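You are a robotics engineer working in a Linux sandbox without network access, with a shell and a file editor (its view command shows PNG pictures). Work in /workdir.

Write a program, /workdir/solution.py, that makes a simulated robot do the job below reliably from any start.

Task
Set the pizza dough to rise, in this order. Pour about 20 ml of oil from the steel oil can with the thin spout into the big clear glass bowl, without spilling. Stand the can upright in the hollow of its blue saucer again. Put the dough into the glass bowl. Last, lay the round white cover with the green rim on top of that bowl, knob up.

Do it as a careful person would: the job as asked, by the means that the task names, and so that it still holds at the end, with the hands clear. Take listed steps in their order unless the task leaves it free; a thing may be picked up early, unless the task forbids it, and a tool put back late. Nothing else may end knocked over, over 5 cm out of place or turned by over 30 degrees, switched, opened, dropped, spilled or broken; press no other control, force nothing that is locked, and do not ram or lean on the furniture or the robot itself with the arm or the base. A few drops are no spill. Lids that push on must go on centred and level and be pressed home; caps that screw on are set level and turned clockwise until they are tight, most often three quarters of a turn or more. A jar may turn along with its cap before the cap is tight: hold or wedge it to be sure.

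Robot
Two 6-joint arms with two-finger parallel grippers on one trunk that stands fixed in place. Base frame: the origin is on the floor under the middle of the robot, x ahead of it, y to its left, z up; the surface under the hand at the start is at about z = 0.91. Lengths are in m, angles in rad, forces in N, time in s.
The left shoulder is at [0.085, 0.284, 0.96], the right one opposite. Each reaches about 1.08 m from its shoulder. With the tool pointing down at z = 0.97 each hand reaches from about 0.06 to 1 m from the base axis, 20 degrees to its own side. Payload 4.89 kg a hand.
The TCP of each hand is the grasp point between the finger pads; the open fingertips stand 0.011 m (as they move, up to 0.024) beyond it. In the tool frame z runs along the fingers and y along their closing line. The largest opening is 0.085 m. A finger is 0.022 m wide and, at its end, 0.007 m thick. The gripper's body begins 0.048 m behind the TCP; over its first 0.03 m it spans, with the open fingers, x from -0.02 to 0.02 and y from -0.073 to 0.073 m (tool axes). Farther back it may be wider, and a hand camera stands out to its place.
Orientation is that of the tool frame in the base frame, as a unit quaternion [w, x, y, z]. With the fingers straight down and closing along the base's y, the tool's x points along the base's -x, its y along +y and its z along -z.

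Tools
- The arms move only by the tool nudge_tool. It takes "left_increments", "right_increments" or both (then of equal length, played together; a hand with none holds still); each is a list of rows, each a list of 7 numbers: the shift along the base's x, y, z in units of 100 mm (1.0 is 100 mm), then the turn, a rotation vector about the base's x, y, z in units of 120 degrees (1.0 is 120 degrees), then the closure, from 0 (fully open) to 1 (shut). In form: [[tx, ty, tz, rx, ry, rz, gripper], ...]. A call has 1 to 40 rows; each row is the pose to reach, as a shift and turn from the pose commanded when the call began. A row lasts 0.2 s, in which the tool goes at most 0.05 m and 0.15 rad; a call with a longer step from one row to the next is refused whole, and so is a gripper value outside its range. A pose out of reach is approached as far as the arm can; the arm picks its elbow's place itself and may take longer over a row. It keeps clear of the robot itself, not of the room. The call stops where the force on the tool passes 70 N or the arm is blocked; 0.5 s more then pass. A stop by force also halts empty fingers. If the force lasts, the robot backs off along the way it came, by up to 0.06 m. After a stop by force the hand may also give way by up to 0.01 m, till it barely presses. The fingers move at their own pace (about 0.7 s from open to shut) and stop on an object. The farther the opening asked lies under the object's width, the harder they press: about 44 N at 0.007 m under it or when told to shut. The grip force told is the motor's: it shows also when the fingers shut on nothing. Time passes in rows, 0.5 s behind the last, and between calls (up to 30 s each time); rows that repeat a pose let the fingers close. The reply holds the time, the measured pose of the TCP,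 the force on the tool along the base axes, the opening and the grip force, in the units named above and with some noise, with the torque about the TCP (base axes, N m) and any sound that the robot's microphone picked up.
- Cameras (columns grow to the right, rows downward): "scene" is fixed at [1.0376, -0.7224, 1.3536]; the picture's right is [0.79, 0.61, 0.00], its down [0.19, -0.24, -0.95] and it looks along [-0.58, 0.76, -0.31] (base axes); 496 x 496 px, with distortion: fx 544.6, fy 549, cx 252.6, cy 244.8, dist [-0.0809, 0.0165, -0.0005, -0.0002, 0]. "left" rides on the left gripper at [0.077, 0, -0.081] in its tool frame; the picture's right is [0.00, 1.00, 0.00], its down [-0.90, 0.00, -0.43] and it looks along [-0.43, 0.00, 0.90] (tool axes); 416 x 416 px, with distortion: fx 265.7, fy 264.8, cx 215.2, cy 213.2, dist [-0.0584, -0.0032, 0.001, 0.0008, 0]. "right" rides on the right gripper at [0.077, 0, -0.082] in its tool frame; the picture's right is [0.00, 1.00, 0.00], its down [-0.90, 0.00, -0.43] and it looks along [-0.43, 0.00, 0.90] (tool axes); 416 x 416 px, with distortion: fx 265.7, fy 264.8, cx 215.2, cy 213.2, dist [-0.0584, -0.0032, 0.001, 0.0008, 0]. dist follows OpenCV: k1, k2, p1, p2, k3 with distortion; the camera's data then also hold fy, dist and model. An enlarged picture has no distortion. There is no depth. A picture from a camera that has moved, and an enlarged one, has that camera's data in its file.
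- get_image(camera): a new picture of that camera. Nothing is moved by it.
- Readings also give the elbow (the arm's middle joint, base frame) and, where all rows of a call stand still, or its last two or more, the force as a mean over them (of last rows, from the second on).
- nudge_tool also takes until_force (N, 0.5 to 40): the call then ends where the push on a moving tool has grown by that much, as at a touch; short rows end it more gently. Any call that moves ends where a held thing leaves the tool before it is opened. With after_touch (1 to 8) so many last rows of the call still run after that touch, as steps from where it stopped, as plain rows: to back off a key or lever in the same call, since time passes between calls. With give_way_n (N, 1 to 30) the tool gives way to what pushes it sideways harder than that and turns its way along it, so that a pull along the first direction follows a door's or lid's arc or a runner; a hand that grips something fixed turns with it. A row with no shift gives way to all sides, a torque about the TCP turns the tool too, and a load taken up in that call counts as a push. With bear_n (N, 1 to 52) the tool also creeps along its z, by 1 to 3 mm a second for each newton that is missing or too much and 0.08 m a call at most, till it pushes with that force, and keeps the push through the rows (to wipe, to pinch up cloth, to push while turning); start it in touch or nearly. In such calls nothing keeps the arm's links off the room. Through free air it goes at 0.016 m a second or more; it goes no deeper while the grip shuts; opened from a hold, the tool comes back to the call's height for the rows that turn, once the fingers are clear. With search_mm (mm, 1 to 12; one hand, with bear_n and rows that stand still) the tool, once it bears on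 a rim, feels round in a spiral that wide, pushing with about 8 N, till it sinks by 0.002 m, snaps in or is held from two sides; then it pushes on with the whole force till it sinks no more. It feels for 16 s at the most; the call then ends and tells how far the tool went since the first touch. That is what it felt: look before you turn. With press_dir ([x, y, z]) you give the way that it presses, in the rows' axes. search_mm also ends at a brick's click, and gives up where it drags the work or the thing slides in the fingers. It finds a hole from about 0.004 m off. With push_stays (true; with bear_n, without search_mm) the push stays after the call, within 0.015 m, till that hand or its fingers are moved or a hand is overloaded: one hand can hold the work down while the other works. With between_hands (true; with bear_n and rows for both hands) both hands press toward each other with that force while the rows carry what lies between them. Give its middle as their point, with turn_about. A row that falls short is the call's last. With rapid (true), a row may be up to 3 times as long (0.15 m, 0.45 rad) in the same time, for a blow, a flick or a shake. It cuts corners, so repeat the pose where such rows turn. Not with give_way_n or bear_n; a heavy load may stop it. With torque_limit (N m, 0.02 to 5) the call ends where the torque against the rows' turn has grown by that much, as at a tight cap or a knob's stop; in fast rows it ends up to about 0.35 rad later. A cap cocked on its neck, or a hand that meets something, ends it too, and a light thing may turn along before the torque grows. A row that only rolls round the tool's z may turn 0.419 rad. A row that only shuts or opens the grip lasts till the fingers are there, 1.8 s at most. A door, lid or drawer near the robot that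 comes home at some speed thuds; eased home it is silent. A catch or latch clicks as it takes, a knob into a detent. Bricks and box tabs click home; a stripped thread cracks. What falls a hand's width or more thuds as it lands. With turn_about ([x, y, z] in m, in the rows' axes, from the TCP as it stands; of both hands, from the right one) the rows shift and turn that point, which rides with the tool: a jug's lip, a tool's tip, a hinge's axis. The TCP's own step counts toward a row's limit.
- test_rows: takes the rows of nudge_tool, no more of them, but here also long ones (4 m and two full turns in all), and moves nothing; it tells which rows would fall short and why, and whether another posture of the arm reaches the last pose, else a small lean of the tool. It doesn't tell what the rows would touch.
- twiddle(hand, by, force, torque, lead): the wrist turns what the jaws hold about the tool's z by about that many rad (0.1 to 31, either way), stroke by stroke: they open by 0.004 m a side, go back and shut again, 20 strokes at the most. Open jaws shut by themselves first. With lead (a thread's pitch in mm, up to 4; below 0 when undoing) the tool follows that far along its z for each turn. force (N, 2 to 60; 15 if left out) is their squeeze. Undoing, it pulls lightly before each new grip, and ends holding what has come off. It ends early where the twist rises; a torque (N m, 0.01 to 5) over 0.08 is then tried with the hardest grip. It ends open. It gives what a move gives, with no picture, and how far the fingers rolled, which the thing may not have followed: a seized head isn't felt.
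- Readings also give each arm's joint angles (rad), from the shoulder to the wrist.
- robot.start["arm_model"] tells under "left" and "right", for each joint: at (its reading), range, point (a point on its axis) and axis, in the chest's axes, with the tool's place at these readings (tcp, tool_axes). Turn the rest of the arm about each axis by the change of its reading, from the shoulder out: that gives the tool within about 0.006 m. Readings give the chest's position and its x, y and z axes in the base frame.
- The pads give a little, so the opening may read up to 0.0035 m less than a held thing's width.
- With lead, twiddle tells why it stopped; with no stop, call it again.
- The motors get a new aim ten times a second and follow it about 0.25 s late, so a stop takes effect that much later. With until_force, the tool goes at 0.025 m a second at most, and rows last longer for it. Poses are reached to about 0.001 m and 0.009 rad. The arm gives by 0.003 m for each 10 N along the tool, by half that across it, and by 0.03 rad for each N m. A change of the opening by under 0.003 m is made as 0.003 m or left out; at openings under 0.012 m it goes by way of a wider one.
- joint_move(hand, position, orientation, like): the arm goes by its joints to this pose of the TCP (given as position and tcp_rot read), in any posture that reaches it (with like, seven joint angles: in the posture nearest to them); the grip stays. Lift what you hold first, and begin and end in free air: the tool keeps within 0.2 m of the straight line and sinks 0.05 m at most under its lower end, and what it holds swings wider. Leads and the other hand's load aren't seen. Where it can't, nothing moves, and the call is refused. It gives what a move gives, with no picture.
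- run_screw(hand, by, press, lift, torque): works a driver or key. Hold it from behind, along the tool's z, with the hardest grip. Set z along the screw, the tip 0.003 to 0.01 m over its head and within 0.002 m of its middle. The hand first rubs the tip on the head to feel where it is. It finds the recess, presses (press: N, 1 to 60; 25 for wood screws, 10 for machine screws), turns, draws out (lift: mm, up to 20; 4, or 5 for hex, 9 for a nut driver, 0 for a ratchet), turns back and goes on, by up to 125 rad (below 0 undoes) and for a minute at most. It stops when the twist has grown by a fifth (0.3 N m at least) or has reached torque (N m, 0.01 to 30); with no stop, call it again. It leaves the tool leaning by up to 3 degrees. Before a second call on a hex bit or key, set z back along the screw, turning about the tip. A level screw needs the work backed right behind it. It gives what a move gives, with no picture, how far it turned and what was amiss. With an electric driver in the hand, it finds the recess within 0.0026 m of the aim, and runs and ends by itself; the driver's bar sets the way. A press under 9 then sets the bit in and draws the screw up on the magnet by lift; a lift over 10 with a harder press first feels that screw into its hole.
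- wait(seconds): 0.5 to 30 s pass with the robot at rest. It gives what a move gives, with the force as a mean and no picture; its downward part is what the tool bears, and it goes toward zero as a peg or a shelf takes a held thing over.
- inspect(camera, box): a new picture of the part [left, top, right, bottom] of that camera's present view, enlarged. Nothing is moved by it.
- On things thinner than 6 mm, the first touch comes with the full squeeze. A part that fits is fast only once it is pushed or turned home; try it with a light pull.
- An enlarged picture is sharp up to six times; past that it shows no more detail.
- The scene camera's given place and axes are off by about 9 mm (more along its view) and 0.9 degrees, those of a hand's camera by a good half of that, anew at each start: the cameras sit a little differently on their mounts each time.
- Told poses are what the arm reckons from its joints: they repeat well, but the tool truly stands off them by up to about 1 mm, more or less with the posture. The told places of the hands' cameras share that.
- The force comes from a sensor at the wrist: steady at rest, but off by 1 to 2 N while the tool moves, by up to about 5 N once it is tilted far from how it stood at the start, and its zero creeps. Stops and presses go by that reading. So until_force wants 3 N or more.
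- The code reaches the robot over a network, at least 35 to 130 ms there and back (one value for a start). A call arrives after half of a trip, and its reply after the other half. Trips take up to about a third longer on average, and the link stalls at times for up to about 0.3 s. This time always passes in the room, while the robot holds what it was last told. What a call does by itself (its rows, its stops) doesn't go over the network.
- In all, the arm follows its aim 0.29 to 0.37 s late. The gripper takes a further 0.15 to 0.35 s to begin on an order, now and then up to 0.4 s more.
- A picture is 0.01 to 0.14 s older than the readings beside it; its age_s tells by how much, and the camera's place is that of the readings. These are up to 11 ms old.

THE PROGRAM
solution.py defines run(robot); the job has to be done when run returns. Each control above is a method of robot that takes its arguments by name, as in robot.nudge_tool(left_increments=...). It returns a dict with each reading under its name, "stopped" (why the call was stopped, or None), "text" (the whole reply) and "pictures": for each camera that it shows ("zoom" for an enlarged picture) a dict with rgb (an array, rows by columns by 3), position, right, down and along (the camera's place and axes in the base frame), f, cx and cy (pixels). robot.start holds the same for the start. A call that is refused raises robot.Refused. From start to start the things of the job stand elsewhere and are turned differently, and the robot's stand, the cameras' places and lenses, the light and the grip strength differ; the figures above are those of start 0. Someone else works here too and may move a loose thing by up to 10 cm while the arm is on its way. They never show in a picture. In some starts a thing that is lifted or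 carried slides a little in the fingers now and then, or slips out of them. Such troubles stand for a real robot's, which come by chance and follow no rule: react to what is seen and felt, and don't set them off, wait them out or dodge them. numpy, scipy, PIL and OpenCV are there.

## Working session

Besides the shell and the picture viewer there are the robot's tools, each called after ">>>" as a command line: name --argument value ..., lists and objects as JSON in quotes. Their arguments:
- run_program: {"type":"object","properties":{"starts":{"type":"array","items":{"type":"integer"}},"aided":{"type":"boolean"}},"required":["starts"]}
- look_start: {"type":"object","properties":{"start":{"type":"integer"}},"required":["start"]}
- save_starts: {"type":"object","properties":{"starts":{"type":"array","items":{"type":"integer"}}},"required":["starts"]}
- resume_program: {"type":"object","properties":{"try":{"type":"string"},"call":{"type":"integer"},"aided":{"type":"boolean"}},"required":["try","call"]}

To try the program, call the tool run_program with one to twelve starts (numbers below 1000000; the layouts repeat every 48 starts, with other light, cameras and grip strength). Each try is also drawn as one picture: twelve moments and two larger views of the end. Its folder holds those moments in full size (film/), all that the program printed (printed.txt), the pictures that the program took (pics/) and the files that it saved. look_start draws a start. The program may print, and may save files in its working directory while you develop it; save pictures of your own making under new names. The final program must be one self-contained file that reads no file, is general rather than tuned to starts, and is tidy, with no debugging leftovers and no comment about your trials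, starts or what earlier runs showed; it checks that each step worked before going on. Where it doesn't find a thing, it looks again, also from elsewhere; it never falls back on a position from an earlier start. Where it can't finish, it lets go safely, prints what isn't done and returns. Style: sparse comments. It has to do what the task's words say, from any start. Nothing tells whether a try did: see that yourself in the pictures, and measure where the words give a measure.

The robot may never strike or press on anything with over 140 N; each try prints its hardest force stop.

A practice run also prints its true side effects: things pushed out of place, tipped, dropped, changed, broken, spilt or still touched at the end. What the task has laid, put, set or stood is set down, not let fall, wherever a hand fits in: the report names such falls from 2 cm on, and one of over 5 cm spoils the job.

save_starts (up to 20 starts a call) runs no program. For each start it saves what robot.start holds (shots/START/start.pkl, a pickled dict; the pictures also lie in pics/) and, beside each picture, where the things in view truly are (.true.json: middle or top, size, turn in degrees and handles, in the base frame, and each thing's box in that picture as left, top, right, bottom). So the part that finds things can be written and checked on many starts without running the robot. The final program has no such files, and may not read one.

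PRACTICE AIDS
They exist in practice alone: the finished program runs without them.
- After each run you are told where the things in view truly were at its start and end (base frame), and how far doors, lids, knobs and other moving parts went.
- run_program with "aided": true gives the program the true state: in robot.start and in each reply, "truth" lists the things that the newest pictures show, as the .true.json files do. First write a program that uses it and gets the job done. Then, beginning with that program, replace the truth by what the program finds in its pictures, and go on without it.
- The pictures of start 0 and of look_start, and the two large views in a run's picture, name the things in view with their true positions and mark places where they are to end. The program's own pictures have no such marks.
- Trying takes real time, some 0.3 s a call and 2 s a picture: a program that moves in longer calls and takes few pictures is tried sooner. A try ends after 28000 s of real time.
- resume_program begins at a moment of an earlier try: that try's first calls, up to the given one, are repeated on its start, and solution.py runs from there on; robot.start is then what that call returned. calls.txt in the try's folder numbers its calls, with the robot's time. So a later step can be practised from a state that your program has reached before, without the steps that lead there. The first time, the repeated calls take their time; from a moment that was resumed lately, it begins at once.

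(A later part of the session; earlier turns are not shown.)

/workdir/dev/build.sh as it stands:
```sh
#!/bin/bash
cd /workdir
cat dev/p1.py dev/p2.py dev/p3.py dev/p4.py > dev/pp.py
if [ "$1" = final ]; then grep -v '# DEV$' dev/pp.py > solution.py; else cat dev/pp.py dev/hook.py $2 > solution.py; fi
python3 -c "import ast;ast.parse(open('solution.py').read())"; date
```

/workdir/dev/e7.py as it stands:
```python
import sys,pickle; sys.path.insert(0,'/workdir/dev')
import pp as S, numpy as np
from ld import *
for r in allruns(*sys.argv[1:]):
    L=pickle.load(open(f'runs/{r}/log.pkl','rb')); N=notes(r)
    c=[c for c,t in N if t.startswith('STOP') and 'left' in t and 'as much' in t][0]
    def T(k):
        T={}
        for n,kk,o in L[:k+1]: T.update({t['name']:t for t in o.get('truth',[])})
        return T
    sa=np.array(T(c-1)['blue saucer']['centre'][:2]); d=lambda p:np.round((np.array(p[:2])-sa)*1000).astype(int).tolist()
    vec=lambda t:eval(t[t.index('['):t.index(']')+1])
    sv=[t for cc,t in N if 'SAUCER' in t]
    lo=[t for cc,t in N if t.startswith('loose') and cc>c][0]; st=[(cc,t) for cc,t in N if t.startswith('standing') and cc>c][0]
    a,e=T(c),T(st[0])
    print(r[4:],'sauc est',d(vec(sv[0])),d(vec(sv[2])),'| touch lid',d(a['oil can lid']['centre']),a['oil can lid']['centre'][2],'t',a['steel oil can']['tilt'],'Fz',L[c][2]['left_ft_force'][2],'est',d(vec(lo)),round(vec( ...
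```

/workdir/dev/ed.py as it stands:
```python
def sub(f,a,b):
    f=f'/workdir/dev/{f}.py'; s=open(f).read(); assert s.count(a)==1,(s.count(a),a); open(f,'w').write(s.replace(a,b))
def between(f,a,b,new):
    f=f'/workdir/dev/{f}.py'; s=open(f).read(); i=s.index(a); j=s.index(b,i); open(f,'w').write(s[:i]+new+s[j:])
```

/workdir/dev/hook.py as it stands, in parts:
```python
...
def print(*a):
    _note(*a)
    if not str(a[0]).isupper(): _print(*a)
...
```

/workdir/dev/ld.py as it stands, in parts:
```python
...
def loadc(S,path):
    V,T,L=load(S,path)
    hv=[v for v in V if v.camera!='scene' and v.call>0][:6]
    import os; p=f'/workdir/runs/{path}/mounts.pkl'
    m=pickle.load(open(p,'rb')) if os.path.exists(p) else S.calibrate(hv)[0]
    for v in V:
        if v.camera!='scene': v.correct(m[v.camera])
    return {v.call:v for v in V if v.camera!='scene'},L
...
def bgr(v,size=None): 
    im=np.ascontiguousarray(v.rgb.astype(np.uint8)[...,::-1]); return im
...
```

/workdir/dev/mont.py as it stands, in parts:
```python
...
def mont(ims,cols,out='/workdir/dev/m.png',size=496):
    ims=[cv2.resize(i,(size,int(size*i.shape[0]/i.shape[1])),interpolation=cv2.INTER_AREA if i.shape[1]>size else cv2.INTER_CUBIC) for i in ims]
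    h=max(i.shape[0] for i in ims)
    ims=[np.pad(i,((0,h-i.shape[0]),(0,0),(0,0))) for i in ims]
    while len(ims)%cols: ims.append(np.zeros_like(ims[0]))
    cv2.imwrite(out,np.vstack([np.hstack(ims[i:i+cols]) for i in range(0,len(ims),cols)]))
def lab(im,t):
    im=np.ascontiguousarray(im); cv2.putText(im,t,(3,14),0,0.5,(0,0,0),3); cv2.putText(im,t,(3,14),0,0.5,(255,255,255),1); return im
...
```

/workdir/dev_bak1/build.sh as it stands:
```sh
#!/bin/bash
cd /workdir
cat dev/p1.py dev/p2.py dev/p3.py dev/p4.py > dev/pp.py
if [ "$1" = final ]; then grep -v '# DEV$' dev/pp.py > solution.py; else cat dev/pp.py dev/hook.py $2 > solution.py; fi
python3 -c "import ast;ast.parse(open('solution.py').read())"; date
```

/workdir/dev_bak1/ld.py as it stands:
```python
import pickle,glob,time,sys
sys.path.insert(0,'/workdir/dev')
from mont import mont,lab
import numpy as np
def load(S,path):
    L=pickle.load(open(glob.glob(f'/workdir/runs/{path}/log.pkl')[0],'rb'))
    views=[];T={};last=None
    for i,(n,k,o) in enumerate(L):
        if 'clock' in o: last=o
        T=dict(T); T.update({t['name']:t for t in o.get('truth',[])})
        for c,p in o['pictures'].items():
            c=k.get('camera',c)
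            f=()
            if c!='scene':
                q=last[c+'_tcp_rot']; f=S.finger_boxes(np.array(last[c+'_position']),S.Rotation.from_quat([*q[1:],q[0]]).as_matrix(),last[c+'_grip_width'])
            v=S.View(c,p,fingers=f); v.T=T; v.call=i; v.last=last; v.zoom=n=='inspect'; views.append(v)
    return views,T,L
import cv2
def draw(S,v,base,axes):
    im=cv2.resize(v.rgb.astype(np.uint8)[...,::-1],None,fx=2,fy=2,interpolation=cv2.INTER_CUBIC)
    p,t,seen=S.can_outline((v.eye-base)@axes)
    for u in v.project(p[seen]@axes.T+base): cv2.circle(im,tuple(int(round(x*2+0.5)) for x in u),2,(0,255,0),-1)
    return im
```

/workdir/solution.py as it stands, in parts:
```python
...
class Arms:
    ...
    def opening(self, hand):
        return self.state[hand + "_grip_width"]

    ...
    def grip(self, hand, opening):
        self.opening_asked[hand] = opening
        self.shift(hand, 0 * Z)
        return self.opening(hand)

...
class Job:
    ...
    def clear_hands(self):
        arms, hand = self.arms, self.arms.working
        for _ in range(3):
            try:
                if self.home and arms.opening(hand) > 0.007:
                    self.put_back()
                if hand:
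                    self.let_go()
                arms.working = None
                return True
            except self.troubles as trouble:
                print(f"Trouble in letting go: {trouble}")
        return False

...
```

>>> run_program --starts '[154,113,114,115,147,149,150,153,156,157,158,159]' --aided true

```text
start 154: the program ran to its end; ended at 168 s after 130 calls; force stops 0; side effects: none; picture: runs/016_start154/film.png
truly, at the start (base frame, m): steel oil can middle [0.713, 0.273, 0.998], turned -114.0 degrees; glass mixing bowl middle [0.547, 0.03, 0.965], turned -93.0 degrees; pizza dough middle [0.618, -0.271, 0.933]; round bowl cover middle [0.437, 0.516, 0.929], turned 73.0 degrees; glass bowl rim top [0.547, 0.03, 1.02], turned -93.0 degrees; oil can lid middle [0.715, 0.278, 1.094], turned to -0.0 degrees (shut 0.0, open 105.0)
truly, at the end (base frame, m): steel oil can middle [0.713, 0.273, 0.998], turned -114.0 degrees; glass mixing bowl middle [0.547, 0.03, 0.965], turned -93.0 degrees; round bowl cover middle [0.547, 0.031, 1.039], turned 13.0 degrees; glass bowl rim top [0.547, 0.03, 1.02], turned -93.0 degrees; oil can lid middle [0.715, 0.277, 1.094], turned to -0.0 degrees (shut 0.0, open 105.0); brush bristles middle [0.783, 0.189, 0.916], turned to 1.7 degrees (shut -60.0, open 60.0); blue saucer middle [0.715, 0.278, 0.92], turned -90.0 degrees
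truly, parts that move: oil can lid turns from 0 (shut) to 105 (open) degrees: -0 at the start, -0 to -0 on the way, -0 at the end; brush bristles turns from -60 (shut) to 60 (open) degrees: 1.7 at the start, 1.7 to 1.7 on the way, 1.7 at the end
About 20 ml of oil are in the bowl.
The dough is set to rise.

start 113: the program ran to its end; ended at 160 s after 128 calls; force stops 0; side effects: none; picture: runs/016_start113/film.png
truly, at the start (base frame, m): steel oil can middle [0.663, 0.273, 0.998], turned -114.0 degrees; glass mixing bowl middle [0.375, -0.004, 0.965], turned -32.0 degrees; saucer top [0.665, 0.278, 0.914], turned -90.0 degrees; pizza dough middle [0.568, -0.271, 0.933]; round bowl cover middle [0.395, 0.451, 0.929], turned -175.0 degrees; glass bowl rim top [0.375, -0.004, 1.02], turned -32.0 degrees; oil can lid middle [0.665, 0.278, 1.094], turned to -0.0 degrees (shut 0.0, open 105.0); blue saucer middle [0.665, 0.278, 0.92], turned -90.0 degrees; brush bristles middle [0.733, 0.189, 0.916], turned to 1.7 degrees (shut -60.0, open 60.0)
truly, at the end (base frame, m): steel oil can middle [0.663, 0.272, 0.998], turned -114.0 degrees; glass mixing bowl middle [0.375, -0.004, 0.965], turned -32.0 degrees; round bowl cover middle [0.375, -0.001, 1.039], turned 125.0 degrees; glass bowl rim top [0.375, -0.004, 1.02], turned -32.0 degrees; oil can lid middle [0.665, 0.277, 1.094], turned to -0.0 degrees (shut 0.0, open 105.0)
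truly, parts that move: oil can lid turns from 0 (shut) to 105 (open) degrees: -0 at the start, -0 to -0 on the way, -0 at the end; brush bristles turns from -60 (shut) to 60 (open) degrees: 1.7 at the start, 1.7 to 1.7 on the way, 1.7 at the end
About 19 ml of oil are in the bowl.
The dough is set to rise.

start 114: the program ran to its end; ended at 161 s after 128 calls; force stops 0; side effects: none; picture: runs/016_start114/film.png
truly, at the start (base frame, m): steel oil can middle [0.613, 0.273, 0.998], turned -114.0 degrees; glass mixing bowl middle [0.443, -0.004, 0.965], turned -2.0 degrees; pizza dough middle [0.518, -0.271, 0.933]; round bowl cover middle [0.325, 0.339, 0.929], turned 65.0 degrees; glass bowl rim top [0.443, -0.004, 1.02], turned -2.0 degrees; oil can lid middle [0.615, 0.278, 1.094], turned to -0.0 degrees (shut 0.0, open 105.0); blue saucer middle [0.615, 0.278, 0.92], turned -90.0 degrees; brush bristles middle [0.683, 0.189, 0.916], turned to 1.7 degrees (shut -60.0, open 60.0); silicone basting brush middle [0.739, 0.255, 0.916], turned -130.0 degrees
truly, at the end (base frame, m): steel oil can middle [0.613, 0.274, 0.998], turned -115.0 degrees; glass mixing bowl middle [0.443, -0.004, 0.965], turned -2.0 degrees; round bowl cover middle [0.443, -0.003, 1.039], turned 3.0 degrees; glass bowl rim top [0.443, -0.004, 1.02], turned -2.0 degrees; oil can lid middle [0.615, 0.279, 1.094], turned to -0.0 degrees (shut 0.0, open 105.0); brush bristles middle [0.683, 0.189, 0.916], turned to 1.7 degrees (shut -60.0, open 60.0); blue saucer middle [0.615, 0.278, 0.92], turned -90.0 degrees
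truly, parts that move: oil can lid turns from 0 (shut) to 105 (open) degrees: -0 at the start, -0 to -0 on the way, -0 at the end; brush bristles turns from -60 (shut) to 60 (open) degrees: 1.7 at the start, 1.7 to 1.7 on the way, 1.7 at the end
About 19 ml of oil are in the bowl.
The dough is set to rise.

start 115: the program ran to its end; ended at 161 s after 138 calls; force stops 0; side effects: none; picture: runs/016_start115/film.png
truly, at the start (base frame, m): steel oil can middle [0.613, 0.273, 0.998], turned -114.0 degrees; glass mixing bowl middle [0.421, 0.017, 0.965], turned 79.0 degrees; saucer top [0.615, 0.278, 0.914], turned -90.0 degrees; pizza dough middle [0.518, -0.271, 0.933]; round bowl cover middle [0.347, 0.407, 0.929], turned -90.0 degrees; glass bowl rim top [0.421, 0.017, 1.02], turned 79.0 degrees; oil can lid middle [0.615, 0.278, 1.094], turned to -0.0 degrees (shut 0.0, open 105.0); blue saucer middle [0.615, 0.278, 0.92], turned -90.0 degrees
truly, at the end (base frame, m): steel oil can middle [0.612, 0.273, 0.998], turned -109.0 degrees; glass mixing bowl middle [0.421, 0.017, 0.965], turned 79.0 degrees; round bowl cover middle [0.42, 0.013, 1.039], turned -148.0 degrees; glass bowl rim top [0.421, 0.017, 1.02], turned 79.0 degrees; oil can lid middle [0.614, 0.278, 1.094], turned to -0.0 degrees (shut 0.0, open 105.0); brush bristles middle [0.683, 0.189, 0.916], turned to 1.7 degrees (shut -60.0, open 60.0); blue saucer middle [0.615, 0.278, 0.92], turned -90.0 degrees
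truly, parts that move: oil can lid turns from 0 (shut) to 105 (open) degrees: -0 at the start, -0 to -0 on the way, -0 at the end; brush bristles turns from -60 (shut) to 60 (open) degrees: 1.7 at the start, 1.7 to 1.7 on the way, 1.7 at the end
About 19 ml of oil are in the bowl.
The dough is set to rise.

start 147: the program ran to its end; ended at 162 s after 130 calls; force stops 0; side effects: none; picture: runs/016_start147/film.png
truly, at the start (base frame, m): steel oil can middle [0.663, 0.273, 0.998], turned -114.0 degrees; glass mixing bowl middle [0.738, -0.003, 0.965], turned 78.0 degrees; saucer top [0.665, 0.278, 0.914], turned -90.0 degrees; pizza dough middle [0.568, -0.271, 0.933]; round bowl cover middle [0.358, 0.48, 0.929], turned -112.0 degrees; glass bowl rim top [0.738, -0.003, 1.02], turned 78.0 degrees; oil can lid middle [0.665, 0.278, 1.094], turned to -0.0 degrees (shut 0.0, open 105.0); blue saucer middle [0.665, 0.278, 0.92], turned -90.0 degrees; brush bristles middle [0.733, 0.189, 0.916], turned to 1.7 degrees (shut -60.0, open 60.0); silicone basting brush middle [0.79, 0.255, 0.916], turned -131.0 degrees
truly, at the end (base frame, m): steel oil can middle [0.663, 0.274, 0.999], turned -114.0 degrees; glass mixing bowl middle [0.738, -0.003, 0.965], turned 78.0 degrees; saucer top [0.665, 0.278, 0.914], turned -90.0 degrees; round bowl cover middle [0.739, -0.005, 1.039], turned 173.0 degrees; glass bowl rim top [0.738, -0.003, 1.02], turned 78.0 degrees; oil can lid middle [0.665, 0.277, 1.095], turned to -0.0 degrees (shut 0.0, open 105.0); brush bristles middle [0.733, 0.189, 0.916], turned to 1.7 degrees (shut -60.0, open 60.0); silicone basting brush middle [0.79, 0.255, 0.916], turned -131.0 degrees; blue saucer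 middle [0.665, 0.278, 0.92], turned -90.0 degrees
truly, parts that move: oil can lid turns from 0 (shut) to 105 (open) degrees: -0 at the start, -0 to -0 on the way, -0 at the end; brush bristles turns from -60 (shut) to 60 (open) degrees: 1.7 at the start, 1.7 to 1.7 on the way, 1.7 at the end
About 20 ml of oil are in the bowl.
The dough is set to rise.

start 149: the program ran to its end; ended at 154 s after 130 calls; force stops 0; side effects: none; picture: runs/016_start149/film.png
truly, at the start (base frame, m): steel oil can middle [0.663, 0.323, 0.998], turned -114.0 degrees; glass mixing bowl middle [0.726, 0.088, 0.965], turned -4.0 degrees; saucer top [0.665, 0.328, 0.914], turned -90.0 degrees; pizza dough middle [0.568, -0.221, 0.933]; round bowl cover middle [0.362, 0.502, 0.929], turned -172.0 degrees; glass bowl rim top [0.726, 0.088, 1.02], turned -4.0 degrees; oil can lid middle [0.665, 0.328, 1.094], turned to -0.0 degrees (shut 0.0, open 105.0); blue saucer middle [0.665, 0.328, 0.92], turned -90.0 degrees; brush bristles middle [0.733, 0.239, 0.916], turned to 1.7 degrees (shut -60.0, open 60.0)
truly, at the end (base frame, m): steel oil can middle [0.663, 0.324, 0.999], turned -114.0 degrees; glass mixing bowl middle [0.726, 0.088, 0.965], turned -4.0 degrees; round bowl cover middle [0.729, 0.089, 1.039], turned 128.0 degrees; glass bowl rim top [0.726, 0.088, 1.02], turned -4.0 degrees; oil can lid middle [0.664, 0.328, 1.095], turned to -0.0 degrees (shut 0.0, open 105.0); silicone basting brush middle [0.79, 0.305, 0.916], turned -131.0 degrees; blue saucer middle [0.665, 0.328, 0.92], turned -90.0 degrees
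truly, parts that move: oil can lid turns from 0 (shut) to 105 (open) degrees: -0 at the start, -0 to -0 on the way, -0 at the end; brush bristles turns from -60 (shut) to 60 (open) degrees: 1.7 at the start, 1.7 to 1.7 on the way, 1.7 at the end
About 20 ml of oil are in the bowl.
The dough is set to rise.

start 150: the program ran to its end; ended at 229 s after 170 calls; force stops 0; side effects: none; picture: runs/016_start150/film.png
truly, at the start (base frame, m): steel oil can middle [0.613, 0.273, 0.998], turned -114.0 degrees; glass mixing bowl middle [0.478, -0.001, 0.965], turned -98.0 degrees; saucer top [0.615, 0.278, 0.914], turned -90.0 degrees; pizza dough middle [0.518, -0.271, 0.933]; round bowl cover middle [0.338, 0.384, 0.929], turned -100.0 degrees; glass bowl rim top [0.478, -0.001, 1.02], turned -98.0 degrees; oil can lid middle [0.615, 0.278, 1.094], turned to -0.0 degrees (shut 0.0, open 105.0)
truly, at the end (base frame, m): steel oil can middle [0.613, 0.274, 0.998], turned -118.0 degrees; glass mixing bowl middle [0.478, -0.001, 0.965], turned -98.0 degrees; round bowl cover middle [0.478, 0.0, 1.039], turned -162.0 degrees; glass bowl rim top [0.478, -0.001, 1.02], turned -98.0 degrees; oil can lid middle [0.615, 0.279, 1.094], turned to -0.0 degrees (shut 0.0, open 105.0); brush bristles middle [0.683, 0.189, 0.916], turned to 1.7 degrees (shut -60.0, open 60.0); blue saucer middle [0.615, 0.278, 0.92], turned -90.0 degrees
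truly, parts that move: oil can lid turns from 0 (shut) to 105 (open) degrees: -0 at the start, -0 to -0 on the way, -0 at the end; brush bristles turns from -60 (shut) to 60 (open) degrees: 1.7 at the start, 1.7 to 1.7 on the way, 1.7 at the end
About 19 ml of oil are in the bowl.
Trouble with the cover: stopped in row 5 (left hand): the held thing left the tool; the commanded pose is now the measured one
Trouble with the cover: stopped in row 5 (left hand): the held thing left the tool; the commanded pose is now the measured one
The dough is set to rise.

start 153: the program ran to its end; ended at 164 s after 138 calls; force stops 0; side effects: none; picture: runs/016_start153/film.png
truly, at the start (base frame, m): steel oil can middle [0.663, 0.273, 0.998], turned -114.0 degrees; glass mixing bowl middle [0.716, 0.025, 0.965], turned 175.0 degrees; saucer top [0.665, 0.278, 0.914], turned -90.0 degrees; pizza dough middle [0.568, -0.271, 0.933]; round bowl cover middle [0.373, 0.123, 0.929], turned 71.0 degrees; glass bowl rim top [0.716, 0.025, 1.02], turned 175.0 degrees; oil can lid middle [0.665, 0.278, 1.094], turned to -0.0 degrees (shut 0.0, open 105.0); blue saucer middle [0.665, 0.278, 0.92], turned -90.0 degrees
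truly, at the end (base frame, m): steel oil can middle [0.663, 0.273, 0.998], turned -114.0 degrees; glass mixing bowl middle [0.716, 0.025, 0.965], turned 175.0 degrees; round bowl cover middle [0.72, 0.027, 1.039], turned 11.0 degrees; glass bowl rim top [0.716, 0.025, 1.02], turned 175.0 degrees; oil can lid middle [0.665, 0.278, 1.094], turned to -0.0 degrees (shut 0.0, open 105.0); silicone basting brush middle [0.79, 0.255, 0.916], turned -131.0 degrees; blue saucer middle [0.665, 0.278, 0.92], turned -90.0 degrees
truly, parts that move: oil can lid turns from 0 (shut) to 105 (open) degrees: -0 at the start, -0 to -0 on the way, -0 at the end; brush bristles turns from -60 (shut) to 60 (open) degrees: 1.7 at the start, 1.7 to 1.7 on the way, 1.7 at the end
About 19 ml of oil are in the bowl.
The dough is set to rise.

start 156: the program ran to its end; ended at 158 s after 130 calls; force stops 0; side effects: none; picture: runs/016_start156/film.png
truly, at the start (base frame, m): steel oil can middle [0.613, 0.273, 0.998], turned -114.0 degrees; glass mixing bowl middle [0.734, -0.023, 0.965], turned -171.0 degrees; saucer top [0.615, 0.278, 0.914], turned -90.0 degrees; pizza dough middle [0.518, -0.271, 0.933]; round bowl cover middle [0.323, 0.188, 0.929], turned 83.0 degrees; glass bowl rim top [0.734, -0.023, 1.02], turned -171.0 degrees; oil can lid middle [0.615, 0.278, 1.094], turned to -0.0 degrees (shut 0.0, open 105.0); blue saucer middle [0.615, 0.278, 0.92], turned -90.0 degrees; brush bristles middle [0.683, 0.189, 0.916], turned to 1.7 degrees (shut -60.0, open 60.0)
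truly, at the end (base frame, m): steel oil can middle [0.613, 0.274, 0.999], turned -114.0 degrees; glass mixing bowl middle [0.734, -0.023, 0.965], turned -171.0 degrees; round bowl cover middle [0.737, -0.023, 1.039], turned -7.0 degrees; glass bowl rim top [0.734, -0.023, 1.02], turned -171.0 degrees; oil can lid middle [0.615, 0.278, 1.095], turned to -0.0 degrees (shut 0.0, open 105.0); brush bristles middle [0.683, 0.189, 0.916], turned to 1.7 degrees (shut -60.0, open 60.0); silicone basting brush middle [0.739, 0.255, 0.916], turned -130.0 degrees; blue saucer middle [0.615, 0.278, 0.92], turned -90.0 degrees
truly, parts that move: oil can lid turns from 0 (shut) to 105 (open) degrees: -0 at the start, -0 to -0 on the way, -0 at the end; brush bristles turns from -60 (shut) to 60 (open) degrees: 1.7 at the start, 1.7 to 1.7 on the way, 1.7 at the end
About 21 ml of oil are in the bowl.
The dough is set to rise.

start 157: the program ran to its end; ended at 158 s after 130 calls; force stops 0; side effects: none; picture: runs/016_start157/film.png
truly, at the start (base frame, m): steel oil can middle [0.713, 0.223, 0.998], turned -114.0 degrees; glass mixing bowl middle [0.481, -0.077, 0.965], turned -102.0 degrees; saucer top [0.715, 0.228, 0.914], turned -90.0 degrees; pizza dough middle [0.618, -0.321, 0.933]; round bowl cover middle [0.439, 0.381, 0.929], turned -19.0 degrees; glass bowl rim top [0.481, -0.077, 1.02], turned -102.0 degrees; oil can lid middle [0.715, 0.228, 1.094], turned to -0.0 degrees (shut 0.0, open 105.0)
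truly, at the end (base frame, m): steel oil can middle [0.714, 0.223, 0.998], turned -114.0 degrees; glass mixing bowl middle [0.481, -0.077, 0.965], turned -102.0 degrees; saucer top [0.716, 0.228, 0.914], turned -89.0 degrees; round bowl cover middle [0.48, -0.077, 1.039], turned -78.0 degrees; glass bowl rim top [0.481, -0.077, 1.02], turned -102.0 degrees; oil can lid middle [0.716, 0.228, 1.094], turned to -0.0 degrees (shut 0.0, open 105.0)
truly, parts that move: oil can lid turns from 0 (shut) to 105 (open) degrees: -0 at the start, -0 to -0 on the way, -0 at the end; brush bristles turns from -60 (shut) to 60 (open) degrees: 1.7 at the start, 1.7 to 1.7 on the way, 1.7 at the end
About 20 ml of oil are in the bowl.
The dough is set to rise.

start 158: the program ran to its end; ended at 161 s after 130 calls; force stops 0; side effects: none; picture: runs/016_start158/film.png
truly, at the start (base frame, m): steel oil can middle [0.663, 0.323, 0.998], turned -114.0 degrees; glass mixing bowl middle [0.606, 0.022, 0.965], turned 102.0 degrees; saucer top [0.665, 0.328, 0.914], turned -90.0 degrees; pizza dough middle [0.568, -0.221, 0.933]; round bowl cover middle [0.375, 0.499, 0.929], turned -128.0 degrees; glass bowl rim top [0.606, 0.022, 1.02], turned 102.0 degrees; oil can lid middle [0.665, 0.328, 1.094], turned to -0.0 degrees (shut 0.0, open 105.0); blue saucer middle [0.665, 0.328, 0.92], turned -90.0 degrees; brush bristles middle [0.733, 0.239, 0.916], turned to 1.7 degrees (shut -60.0, open 60.0)
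truly, at the end (base frame, m): steel oil can middle [0.662, 0.324, 0.998], turned -114.0 degrees; glass mixing bowl middle [0.606, 0.022, 0.965], turned 102.0 degrees; saucer top [0.664, 0.328, 0.914], turned -90.0 degrees; round bowl cover middle [0.607, 0.022, 1.039], turned 172.0 degrees; glass bowl rim top [0.606, 0.022, 1.02], turned 102.0 degrees; oil can lid middle [0.664, 0.329, 1.094], turned to -0.0 degrees (shut 0.0, open 105.0); brush bristles middle [0.733, 0.239, 0.916], turned to 1.7 degrees (shut -60.0, open 60.0); silicone basting brush middle [0.79, 0.305, 0.916], turned -131.0 degrees; blue saucer middle [0.664, 0.328, 0.92], turned -90.0 degrees
truly, parts that move: oil can lid turns from 0 (shut) to 105 (open) degrees: -0 at the start, -0 to -0 on the way, -0 at the end; brush bristles turns from -60 (shut) to 60 (open) degrees: 1.7 at the start, 1.7 to 1.7 on the way, 1.7 at the end
About 19 ml of oil are in the bowl.
The dough is set to rise.

start 159: the program ran to its end; ended at 185 s after 143 calls; force stops 0; side effects: none; picture: runs/016_start159/film.png
truly, at the start (base frame, m): steel oil can middle [0.663, 0.273, 0.998], turned -114.0 degrees; glass mixing bowl middle [0.71, -0.036, 0.965], turned 5.0 degrees; pizza dough middle [0.568, -0.271, 0.933]; round bowl cover middle [0.342, 0.233, 0.929], turned -97.0 degrees; glass bowl rim top [0.71, -0.036, 1.02], turned 5.0 degrees; oil can lid middle [0.665, 0.278, 1.094], turned to -0.0 degrees (shut 0.0, open 105.0); blue saucer middle [0.665, 0.278, 0.92], turned -90.0 degrees; brush bristles middle [0.733, 0.189, 0.916], turned to 1.7 degrees (shut -60.0, open 60.0); silicone basting brush middle [0.789, 0.255, 0.916], turned -130.0 degrees
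truly, at the end (base frame, m): steel oil can middle [0.663, 0.274, 0.998], turned -114.0 degrees; glass mixing bowl middle [0.71, -0.036, 0.965], turned 5.0 degrees; saucer top [0.665, 0.278, 0.914], turned -90.0 degrees; round bowl cover middle [0.71, -0.036, 1.039], turned -171.0 degrees; glass bowl rim top [0.71, -0.036, 1.02], turned 5.0 degrees; oil can lid middle [0.665, 0.279, 1.094], turned to -0.0 degrees (shut 0.0, open 105.0); brush bristles middle [0.733, 0.189, 0.916], turned to 1.7 degrees (shut -60.0, open 60.0); silicone basting brush middle [0.789, 0.255, 0.916], turned -130.0 degrees; blue saucer middle [0.665, 0.278, 0.92], turned -90.0 degrees
truly, parts that move: oil can lid turns from 0 (shut) to 105 (open) degrees: -0 at the start, -0 to -0 on the way, -0 at the end; brush bristles turns from -60 (shut) to 60 (open) degrees: 1.7 at the start, 1.7 to 1.7 on the way, 1.7 at the end
About 19 ml of oil are in the bowl.
Trouble with the cover: it is not where it was expected
The dough is set to rise.
```

```bash
cd /workdir; grep -n -B6 -A3 "Trouble" runs/016_start150/notes.txt | cut -c1-150; grep -n -B3 -A6 "Trouble" runs/016_start159/notes.txt | cut -c1-150; grep POUR runs/016_start154/notes.txt | cut -c1-100;  grep POUR runs/016_start115/notes.txt | cut -c1-100; cat dev/tr.py
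```

```text
64-98 110.2 (361) find_round BOWL [0.479, -0.001, 0.91] 0.312
65-100 115.0 (380) STOP stopped in row 9 (right hand): the force on the tool changed by as much as was asked; the 
66-106 123.4 (420) find_round BOWL [0.479, 0.001, 0.91] 0.289
67-107 123.4 (422) find_dough [0.4821, -0.0025, 0.953] 2.163
68-109 127.5 (428) loose [0.34, 0.385, 0.9084] yaw 0.0 tilt 0.6 0.935
69-113 135.5 (439) STOP stopped in row 5 (left hand): the held thing left the tool; the commanded pose is now the 
70:113 135.5 (439) Trouble with the cover: stopped in row 5 (left hand): the held thing left the tool; the commanded pose is now the measured one
71-115 137.9 (443) STOP stopped in row 2 (left hand): the force on the tool changed by as much as was asked; the c
72-126 154.0 (475) find_round BOWL [0.48, 0.0, 0.91] 0.285
73-126 154.0 (475) find_round SAUCER [0.617, 0.279, 0.91] 0.262
74-126 154.0 (476) find_round COVER [0.357, 0.387, 0.91] 0.586
75-126 154.0 (477) find_round COVER [0.205, 0.01, 1.02] 0.142
76-126 154.0 (478) find_dough [0.4802, 0.0023, 0.935] 2.148
77-128 163.1 (487) loose [0.3572, 0.3874, 0.9074] yaw 0.0 tilt 0.8 0.936
78-133 170.7 (497) loose [0.3564, 0.387, 0.9399] yaw -0.0 tilt 4.2 0.448
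79-134 172.6 (499) STOP stopped in row 5 (left hand): the held thing left the tool; the commanded pose is now the 
80:134 172.6 (499) Trouble with the cover: stopped in row 5 (left hand): the held thing left the tool; the commanded pose is now the measured one
81-145 188.3 (522) find_round BOWL [0.479, 0.001, 0.91] 0.284
82-145 188.3 (523) find_round SAUCER [0.617, 0.278, 0.91] 0.258
83-145 188.3 (524) find_round COVER [0.359, 0.389, 0.91] 0.589
64-104 123.7 (420) find_round BOWL [0.71, -0.034, 0.91] 0.285
65-105 123.7 (422) find_dough [0.7088, -0.0367, 0.953] 1.952
66-107 128.6 (429) loose [0.3369, 0.2287, 0.8834] yaw -0.1 tilt 3.3 0.061
67:107 128.6 (429) Trouble with the cover: it is not where it was expected
68-118 144.0 (465) find_round BOWL [0.71, -0.035, 0.91] 0.279
69-118 144.0 (465) find_round SAUCER [0.664, 0.279, 0.91] 0.249
70-118 144.0 (467) find_round COVER [0.411, 0.165, 0.91] 0.624
71-118 144.0 (469) find_round COVER [0.423, 0.171, 1.02] 0.118
72-118 144.0 (469) find_dough [0.7146, -0.0331, 0.935] 1.851
73-120 153.7 (484) loose [0.412, 0.1644, 0.907] yaw 0.0 tilt 0.6 0.965
28 41.6 (104) POUR 15 0.000 0.000 None
30 43.0 (109) POUR 20 0.000 0.000 None
32 44.3 (113) POUR 25 0.000 0.000 None
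34 45.6 (117) POUR 30 0.000 0.000 None
36 46.8 (121) POUR 35 0.000 0.000 None
38 48.1 (126) POUR 40 0.000 0.000 None
40 49.4 (130) POUR 45 0.000 0.000 None
42 50.6 (134) POUR 50 0.000 0.000 None
44 51.9 (139) POUR 55 0.000 0.000 None
46 53.2 (144) POUR 60 0.000 0.000 None
48 54.4 (151) POUR 65 2.400 0.620 None
50 55.7 (160) POUR 66.500 5.000 1.310 None
52 57.0 (169) POUR 66.500 8.000 2.110 0.410 1.310 -3.710
54 58.2 (181) POUR 66.500 10.200 2.050 0.400 1.300 -3.690
56 59.5 (190) POUR 66.500 12.200 1.910 0.430 1.340 -3.670
58 60.8 (199) POUR 66.500 15.300 1.920 0.450 1.320 -3.640
60 62.0 (209) POUR 66.500 17.800 2.010 0.400 1.350 -3.640
28 40.2 (97) POUR 15 0.000 0.000 None
30 41.4 (100) POUR 20 0.000 0.000 None
32 42.5 (104) POUR 25 0.000 0.000 None
34 43.5 (108) POUR 30 0.000 0.000 None
36 44.6 (112) POUR 35 0.000 0.000 None
38 45.7 (116) POUR 40 0.000 0.000 None
40 46.8 (120) POUR 45 0.000 0.000 None
42 47.8 (124) POUR 50 0.000 0.000 None
44 48.9 (128) POUR 55 0.000 0.000 None
46 50.1 (133) POUR 60 2.000 0.610 None
48 51.1 (139) POUR 61.500 2.400 0.740 None
50 52.2 (147) POUR 63.000 4.400 1.330 None
52 53.3 (155) POUR 63.000 5.900 1.200 1.950 -2.140 -4.520
54 54.4 (162) POUR 63.000 7.100 1.410 1.900 -2.120 -4.530
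56 55.5 (170) POUR 63.000 8.500 1.250 1.880 -2.100 -4.490
58 56.6 (178) POUR 63.000 10.200 1.310 1.890 -2.110 -4.460
60 57.7 (188) POUR 63.000 11.800 1.440 1.930 -2.100 -4.450
62 58.7 (197) POUR 63.000 13.300 1.500 1.930 -2.160 -4.460
64 59.8 (206) POUR 63.000 14.800 1.440 1.930 -2.140 -4.420
66 60.9 (215) POUR 63.000 16.200 1.370 1.940 -2.160 -4.420
68 62.0 (225) POUR 63.000 17.700 1.330 1.930 -2.170 -4.430
import sys,pickle; sys.path.insert(0,'/workdir/dev')
import numpy as np
L=pickle.load(open(f'/workdir/runs/{sys.argv[1]}/log.pkl','rb')); a,b=int(sys.argv[2]),int(sys.argv[3]); h=sys.argv[4]; names=sys.argv[5:]
for i in range(a,min(b+1,len(L))):
    n,k,o=L[i]
    s=f"{i} {n[:5]} "
    if 'clock' in o: s+=f"{o['clock']} r{len(k.get(h+'_increments',[]))} {o[h+'_position']} F{o[h+'_ft_force']} T{o[h+'_wrist_torque']} w{o[h+'_grip_width']} g{o[h+'_finger_force']}"
    for t in o.get('truth',[]):
        if any(x in t['name'] for x in names): s+=f" | {t['name'][-8:]} {t.get('centre')} {t.get('yaw','')} {t.get('tilt','')}"
    print(s)
```

View /workdir/runs/016_start150/film.png

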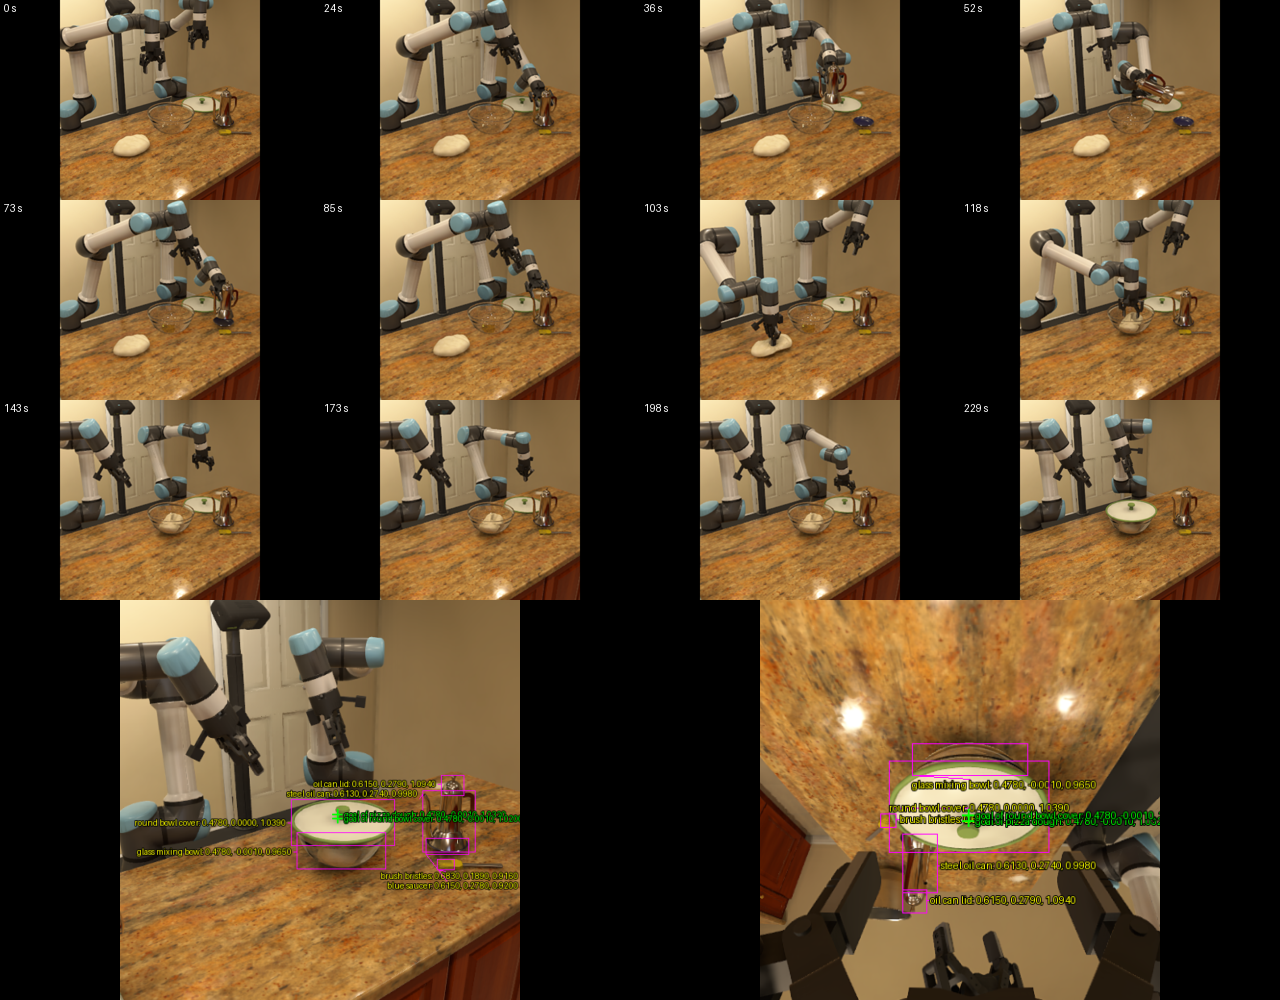

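```bash
cd /workdir; python3 dev/tr.py 016_start150 109 117 left "bowl cover"; python3 dev/tr.py 016_start150 128 138 left "bowl cover"; python3 dev/tr.py 016_start150 147 156 left "bowl cover"; cd dev; cat > e12.py <<'E'
from ld import *
import pp as S
V,L=loadc(S,'016_start150')
print(L[113][2]['text'][:900]); print(L[134][2]['text'][:900]); print(np.round(L[134][1]['left_increments'],3)); print(np.round(L[132][1]['left_increments'],3))
mont([lab(bgr(V[c]),str(c)) for c in (133,152)],2)
E
python3 e12.py
```

```text
109 get_i  | wl cover [0.338, 0.384, 0.929] -100.0 0
110 nudge 129.0 r3 [0.3397, 0.3852, 0.9798] F[-0.1, -1.0, -0.2] T[0.14, -0.01, 0.02] w0.0847 g0.1 | wl cover [0.338, 0.384, 0.929] -100.0 0
111 nudge 131.3 r8 [0.3397, 0.3851, 0.9467] F[0.0, -1.0, 0.1] T[0.13, -0.02, 0.01] w0.0847 g0.1 | wl cover [0.338, 0.384, 0.929] -100.0 0
112 nudge 134.0 r2 [0.3397, 0.3849, 0.9468] F[-0.2, -1.5, 2.2] T[-0.01, 0.35, 0.08] w0.0383 g43.1 | wl cover [0.34, 0.385, 0.929] -100.0 0
113 nudge 135.5 r5 [0.3497, 0.3854, 0.9843] F[-0.4, -1.0, -0.7] T[0.16, -0.05, -0.02] w0.0128 g1.9 | wl cover [0.348, 0.385, 0.929] -103.0 0
114 nudge 136.8 r3 [0.3398, 0.3854, 0.9746] F[3.0, 0.0, 5.8] T[0.12, -0.01, 0.03] w0.0 g34.1 | wl cover [0.346, 0.384, 0.928] -103.0 0
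115 nudge 137.9 r15 [0.3397, 0.3854, 0.9747] F[0.5, -0.9, 0.4] T[0.09, 0.01, 0.03] w0.0 g35.4 | wl cover [0.346, 0.384, 0.928] -103.0 0
116 nudge 139.7 r2 [0.3385, 0.3852, 0.9746] F[0.4, -0.9, -0.3] T[0.14, 0.06, 0.02] w0.0653 g0.0 | wl cover [0.355, 0.387, 0.929] -103.0 0
117 nudge 141.4 r5 [0.3382, 0.385, 1.0251] F[0.0, -0.9, -0.9] T[0.17, 0.0, 0.01] w0.0653 g0.1 | wl cover [0.355, 0.387, 0.929] -103.0 0
128 get_i  | wl cover [0.355, 0.387, 0.929] -103.0 0
129 nudge 164.6 r3 [0.3568, 0.3876, 0.9799] F[0.2, -0.8, 0.1] T[0.11, 0.01, 0.02] w0.0853 g0.0 | wl cover [0.355, 0.387, 0.929] -103.0 0
130 nudge 167.0 r8 [0.3566, 0.3872, 0.9469] F[0.4, -0.8, 0.0] T[0.1, 0.04, 0.03] w0.0853 g0.0 | wl cover [0.355, 0.387, 0.929] -103.0 0
131 nudge 169.0 r2 [0.3565, 0.3871, 0.947] F[0.3, -0.9, 0.1] T[0.14, -0.2, 0.02] w0.038 g43.8 | wl cover [0.356, 0.387, 0.929] -103.0 0
132 nudge 170.7 r5 [0.3557, 0.3871, 0.9848] F[0.1, -0.5, -2.5] T[0.11, 0.01, 0.0] w0.038 g43.9 | wl cover [0.355, 0.387, 0.966] -103.0 0
133 get_i  | wl cover [0.355, 0.387, 0.966] -103.0 0
134 nudge 172.6 r5 [0.3535, 0.3896, 1.098] F[0.5, -0.9, -0.7] T[0.14, 0.07, 0.02] w0.0 g26.6 | wl cover [0.358, 0.388, 0.929] -102.0 0
135 nudge 174.5 r2 [0.3533, 0.3897, 1.0979] F[0.1, -0.9, -0.4] T[0.14, 0.0, 0.0] w0.0647 g0.1 | wl cover [0.358, 0.388, 0.929] -102.0 0
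136 nudge 176.3 r5 [0.3528, 0.3894, 1.1476] F[0.1, -0.7, -0.7] T[0.12, 0.02, 0.01] w0.0647 g0.0 | wl cover [0.358, 0.388, 0.929] -102.0 0
137 nudge 177.6 r3 [0.3526, 0.3893, 1.1595] F[0.4, -0.6, -0.3] T[0.1, 0.04, 0.01] w0.0847 g0.1 | wl cover [0.358, 0.388, 0.929] -102.0 0
138 get_i  | wl cover [0.358, 0.388, 0.929] -102.0 0
147 get_i  | wl cover [0.358, 0.388, 0.929] -102.0 0
148 nudge 199.1 r3 [0.3594, 0.389, 0.9797] F[0.2, -0.7, 0.3] T[0.09, 0.03, 0.02] w0.0847 g0.1 | wl cover [0.358, 0.388, 0.929] -102.0 0
149 nudge 201.4 r8 [0.3595, 0.3889, 0.9468] F[0.1, -0.9, 0.1] T[0.12, 0.0, 0.03] w0.0847 g0.1 | wl cover [0.358, 0.388, 0.929] -102.0 0
150 nudge 204.1 r2 [0.3594, 0.3888, 0.9469] F[0.0, -1.1, 0.3] T[0.13, -0.04, 0.02] w0.038 g43.3 | wl cover [0.359, 0.389, 0.929] -102.0 0
151 nudge 205.8 r5 [0.3593, 0.389, 0.9852] F[0.4, -0.9, -2.5] T[0.17, 0.06, 0.02] w0.038 g43.5 | wl cover [0.359, 0.389, 0.967] -102.0 0
152 get_i  | wl cover [0.359, 0.389, 0.967] -102.0 0
153 nudge 207.9 r5 [0.3584, 0.3914, 1.1011] F[0.1, -0.6, -2.0] T[0.1, 0.01, 0.0] w0.038 g43.5 | wl cover [0.358, 0.39, 1.083] -102.0 3
154 nudge 210.2 r8 [0.3443, 0.2681, 1.1012] F[0.0, -0.2, -2.0] T[0.04, 0.0, 0.01] w0.038 g43.4 | wl cover [0.344, 0.267, 1.083] -102.0 3
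155 get_i  | wl cover [0.344, 0.267, 1.083] -102.0 3
156 inspe  | wl cover [0.344, 0.267, 1.083] -102.0 3
clock: 135.5
left_position: [0.3497, 0.3854, 0.9843]
left_tcp_rot: [-0.136, 0.602, 0.78, 0.106]
left_ft_force: [-0.4, -1.0, -0.7]
left_wrist_torque: [0.16, -0.05, -0.02]
left_grip_width: 0.0128
left_finger_force: 1.9
left_joint angles: [-0.065, -0.401, 0.0, 2.318, 1.847, 1.911, -1.367]
left_elbow: [-0.106, 0.4021, 1.3509]
right_position: [0.4785, -0.2723, 1.234]
right_tcp_rot: [-0.177, 0.686, -0.683, -0.176]
right_ft_force: [0.9, 1.5, -0.6]
right_wrist_torque: [-0.17, 0.06, 0.07]
right_grip_width: 0.0853
right_finger_force: 0.0
right_joint angles: [-0.251, -0.201, 0.0, 1.559, 1.222, 1.084, -1.862]
right_elbow: [-0.02, -0.392, 1.3761]
left joints allow a turn about the tool's z of: [1.571, -4.363]
chest position: [0.0001, 0.0, 0.96]
chest axes: [[1.0, 0.0, 0.0], [0.0, 1.0, 0.0], [0.0, 0.0, 1.0]]
stopped in row 5 (left hand): the held thing left the tool; the commanded pose is now the meas
clock: 172.6
left_position: [0.3535, 0.3896, 1.098]
left_tcp_rot: [-0.118, 0.606, 0.782, 0.081]
left_ft_force: [0.5, -0.9, -0.7]
left_wrist_torque: [0.14, 0.07, 0.02]
left_grip_width: 0.0
left_finger_force: 26.6
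left_joint angles: [-0.126, -0.469, 0.0, 2.049, 1.525, 1.852, -1.436]
left_elbow: [-0.13, 0.3889, 1.3392]
right_position: [0.4797, -0.2731, 1.2342]
right_tcp_rot: [-0.179, 0.686, -0.683, -0.175]
right_ft_force: [1.1, 1.6, -0.9]
right_wrist_torque: [-0.16, 0.07, 0.08]
right_grip_width: 0.0853
right_finger_force: 0.1
right_joint angles: [-0.255, -0.201, 0.0, 1.557, 1.223, 1.082, -1.864]
right_elbow: [-0.0199, -0.392, 1.3768]
left joints allow a turn about the tool's z of: [1.571, -4.363]
chest position: [0.0002, 0.0, 0.96]
chest axes: [[1.0, 0.0, -0.0001], [0.0, 1.0, 0.0], [0.0001, 0.0, 1.0]]
stopped in row 5 (left hand): the held thing left the tool; the commanded pose is now the 
[[-5.000e-03  6.000e-03  2.350e-01 -7.000e-03 -1.000e-03 -0.000e+00
   1.000e+00]
 [-1.000e-02  1.100e-02  4.710e-01 -1.300e-02 -2.000e-03 -0.000e+00
   1.000e+00]
 [-1.500e-02  1.700e-02  7.060e-01 -2.000e-02 -2.000e-03  0.000e+00
   1.000e+00]
 [-2.000e-02  2.300e-02  9.420e-01 -2.700e-02 -3.000e-03 -0.000e+00
   1.000e+00]
 [-2.500e-02  2.800e-02  1.177e+00 -3.300e-02 -4.000e-03 -0.000e+00
   1.000e+00]]
[[0.    0.    0.1   0.    0.    0.    1.   ]
 [0.    0.    0.193 0.    0.    0.    1.   ]
 [0.    0.    0.287 0.    0.    0.    1.   ]
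 [0.    0.    0.38  0.    0.    0.    1.   ]
 [0.    0.    0.38  0.    0.    0.    1.   ]]
```

View /workdir/dev/m.png

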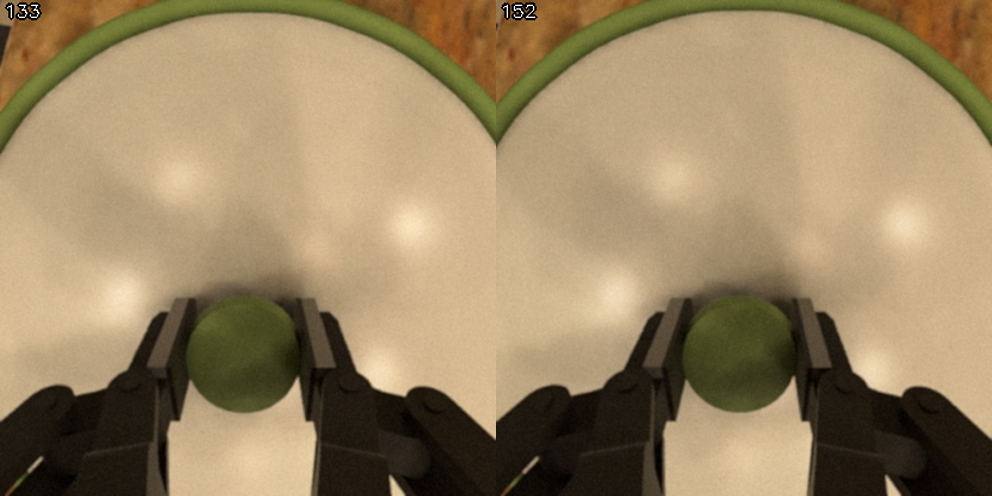

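```bash
cd /workdir/dev; python3 - <<'E'
from ed import *
sub('p4','if self.home and arms.opening(hand) > 0.007:','if self.home and arms.grip(hand, 0) > 0.007:')
E
./build.sh final; awk 'length>118{print FILENAME": "FNR": "length}' ../solution.py; python3 -m pyflakes ../solution.py 2>&1 | head; grep -n "#" ../solution.py | wc -l; grep -n "print\|open(" ../solution.py; python3 - <<'E'
import ast,re
s=open('/workdir/solution.py').read(); t=ast.parse(s)
names=set()
for n in ast.walk(t):
    if isinstance(n,(ast.FunctionDef,ast.ClassDef)): names.add(n.name)
    if isinstance(n,ast.Name) and isinstance(n.ctx,ast.Store): names.add(n.id)
    if isinstance(n,ast.Attribute) and isinstance(n.ctx,ast.Store): names.add(n.attr)
print([n for n in names if len(re.findall(r'\b'+n+r'\b',s))<2])
for f in ast.walk(t):
    if isinstance(f,ast.FunctionDef):
        st={n.id for n in ast.walk(f) if isinstance(n,ast.Name) and isinstance(n.ctx,ast.Store)}|{a.arg for a in f.args.args}
        ld={n.id for n in ast.walk(f) if isinstance(n,ast.Name) and isinstance(n.ctx,ast.Load)}
        if st-ld-{'_','self'}: print(f.name,st-ld-{'_','self'})
E
wc ../solution.py
```

```text
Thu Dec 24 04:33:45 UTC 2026
../solution.py: 657: 119
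python3.13: No module named pyflakes
26
708:                print(f"Trouble with the {thing}: {trouble}")
875:                print(f"Trouble in letting go: {trouble}")
992:        print(f"About {self.oil:.0f} ml of oil are in the bowl.")
1110:    print("Not done: " + "; ".join(step[0] for step in steps) if steps else "The dough is set to rise.")
['RIM_R']
 1110  6435 52730 ../solution.py
```

```bash
cd /workdir; grep -h "left the tool" runs/*/notes.txt | grep -v STOP | cut -d')' -f2- | cut -c1-60 | sort | uniq -c; grep -l "Trouble with the can" runs/*/notes.txt; grep -l "Trouble with the dough" runs/*/notes.txt; cd dev; python3 e7.py '016_*' | tail -30
```

```text
      1  Not done: place_cover stopped in row 6 (left hand): the hel
      1  Trouble with the can: the held thing left the tool
      2  Trouble with the cover: stopped in row 1 (left hand): the h
      1  Trouble with the cover: stopped in row 16 (left hand): the 
      1  Trouble with the cover: stopped in row 28 (left hand): the 
      3  Trouble with the cover: stopped in row 3 (left hand): the h
      3  Trouble with the cover: stopped in row 5 (left hand): the h
      2  Trouble with the cover: stopped in row 6 (left hand): the h
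      4  Trouble with the cover: the held thing left the tool
      3  Trouble with the dough: the held thing left the tool
runs/010_start1/notes.txt
runs/010_start10/notes.txt
runs/010_start4/notes.txt
runs/015_start102/notes.txt
runs/015_start112/notes.txt
runs/015_start154/notes.txt
runs/010_start12/notes.txt
runs/013_start48/notes.txt
runs/013_start66/notes.txt
runs/015_start102/notes.txt
runs/015_start103/notes.txt
runs/015_start108/notes.txt
runs/015_start110/notes.txt
runs/015_start99/notes.txtTraceback (most recent call last):
  File "/workdir/dev/e7.py", line 5, in <module>
    L=pickle.load(open(f'runs/{r}/log.pkl','rb')); N=notes(r)
                  ~~~~^^^^^^^^^^^^^^^^^^^^^^^^^^
FileNotFoundError: [Errno 2] No such file or directory: 'runs/016_start113/log.pkl'
```

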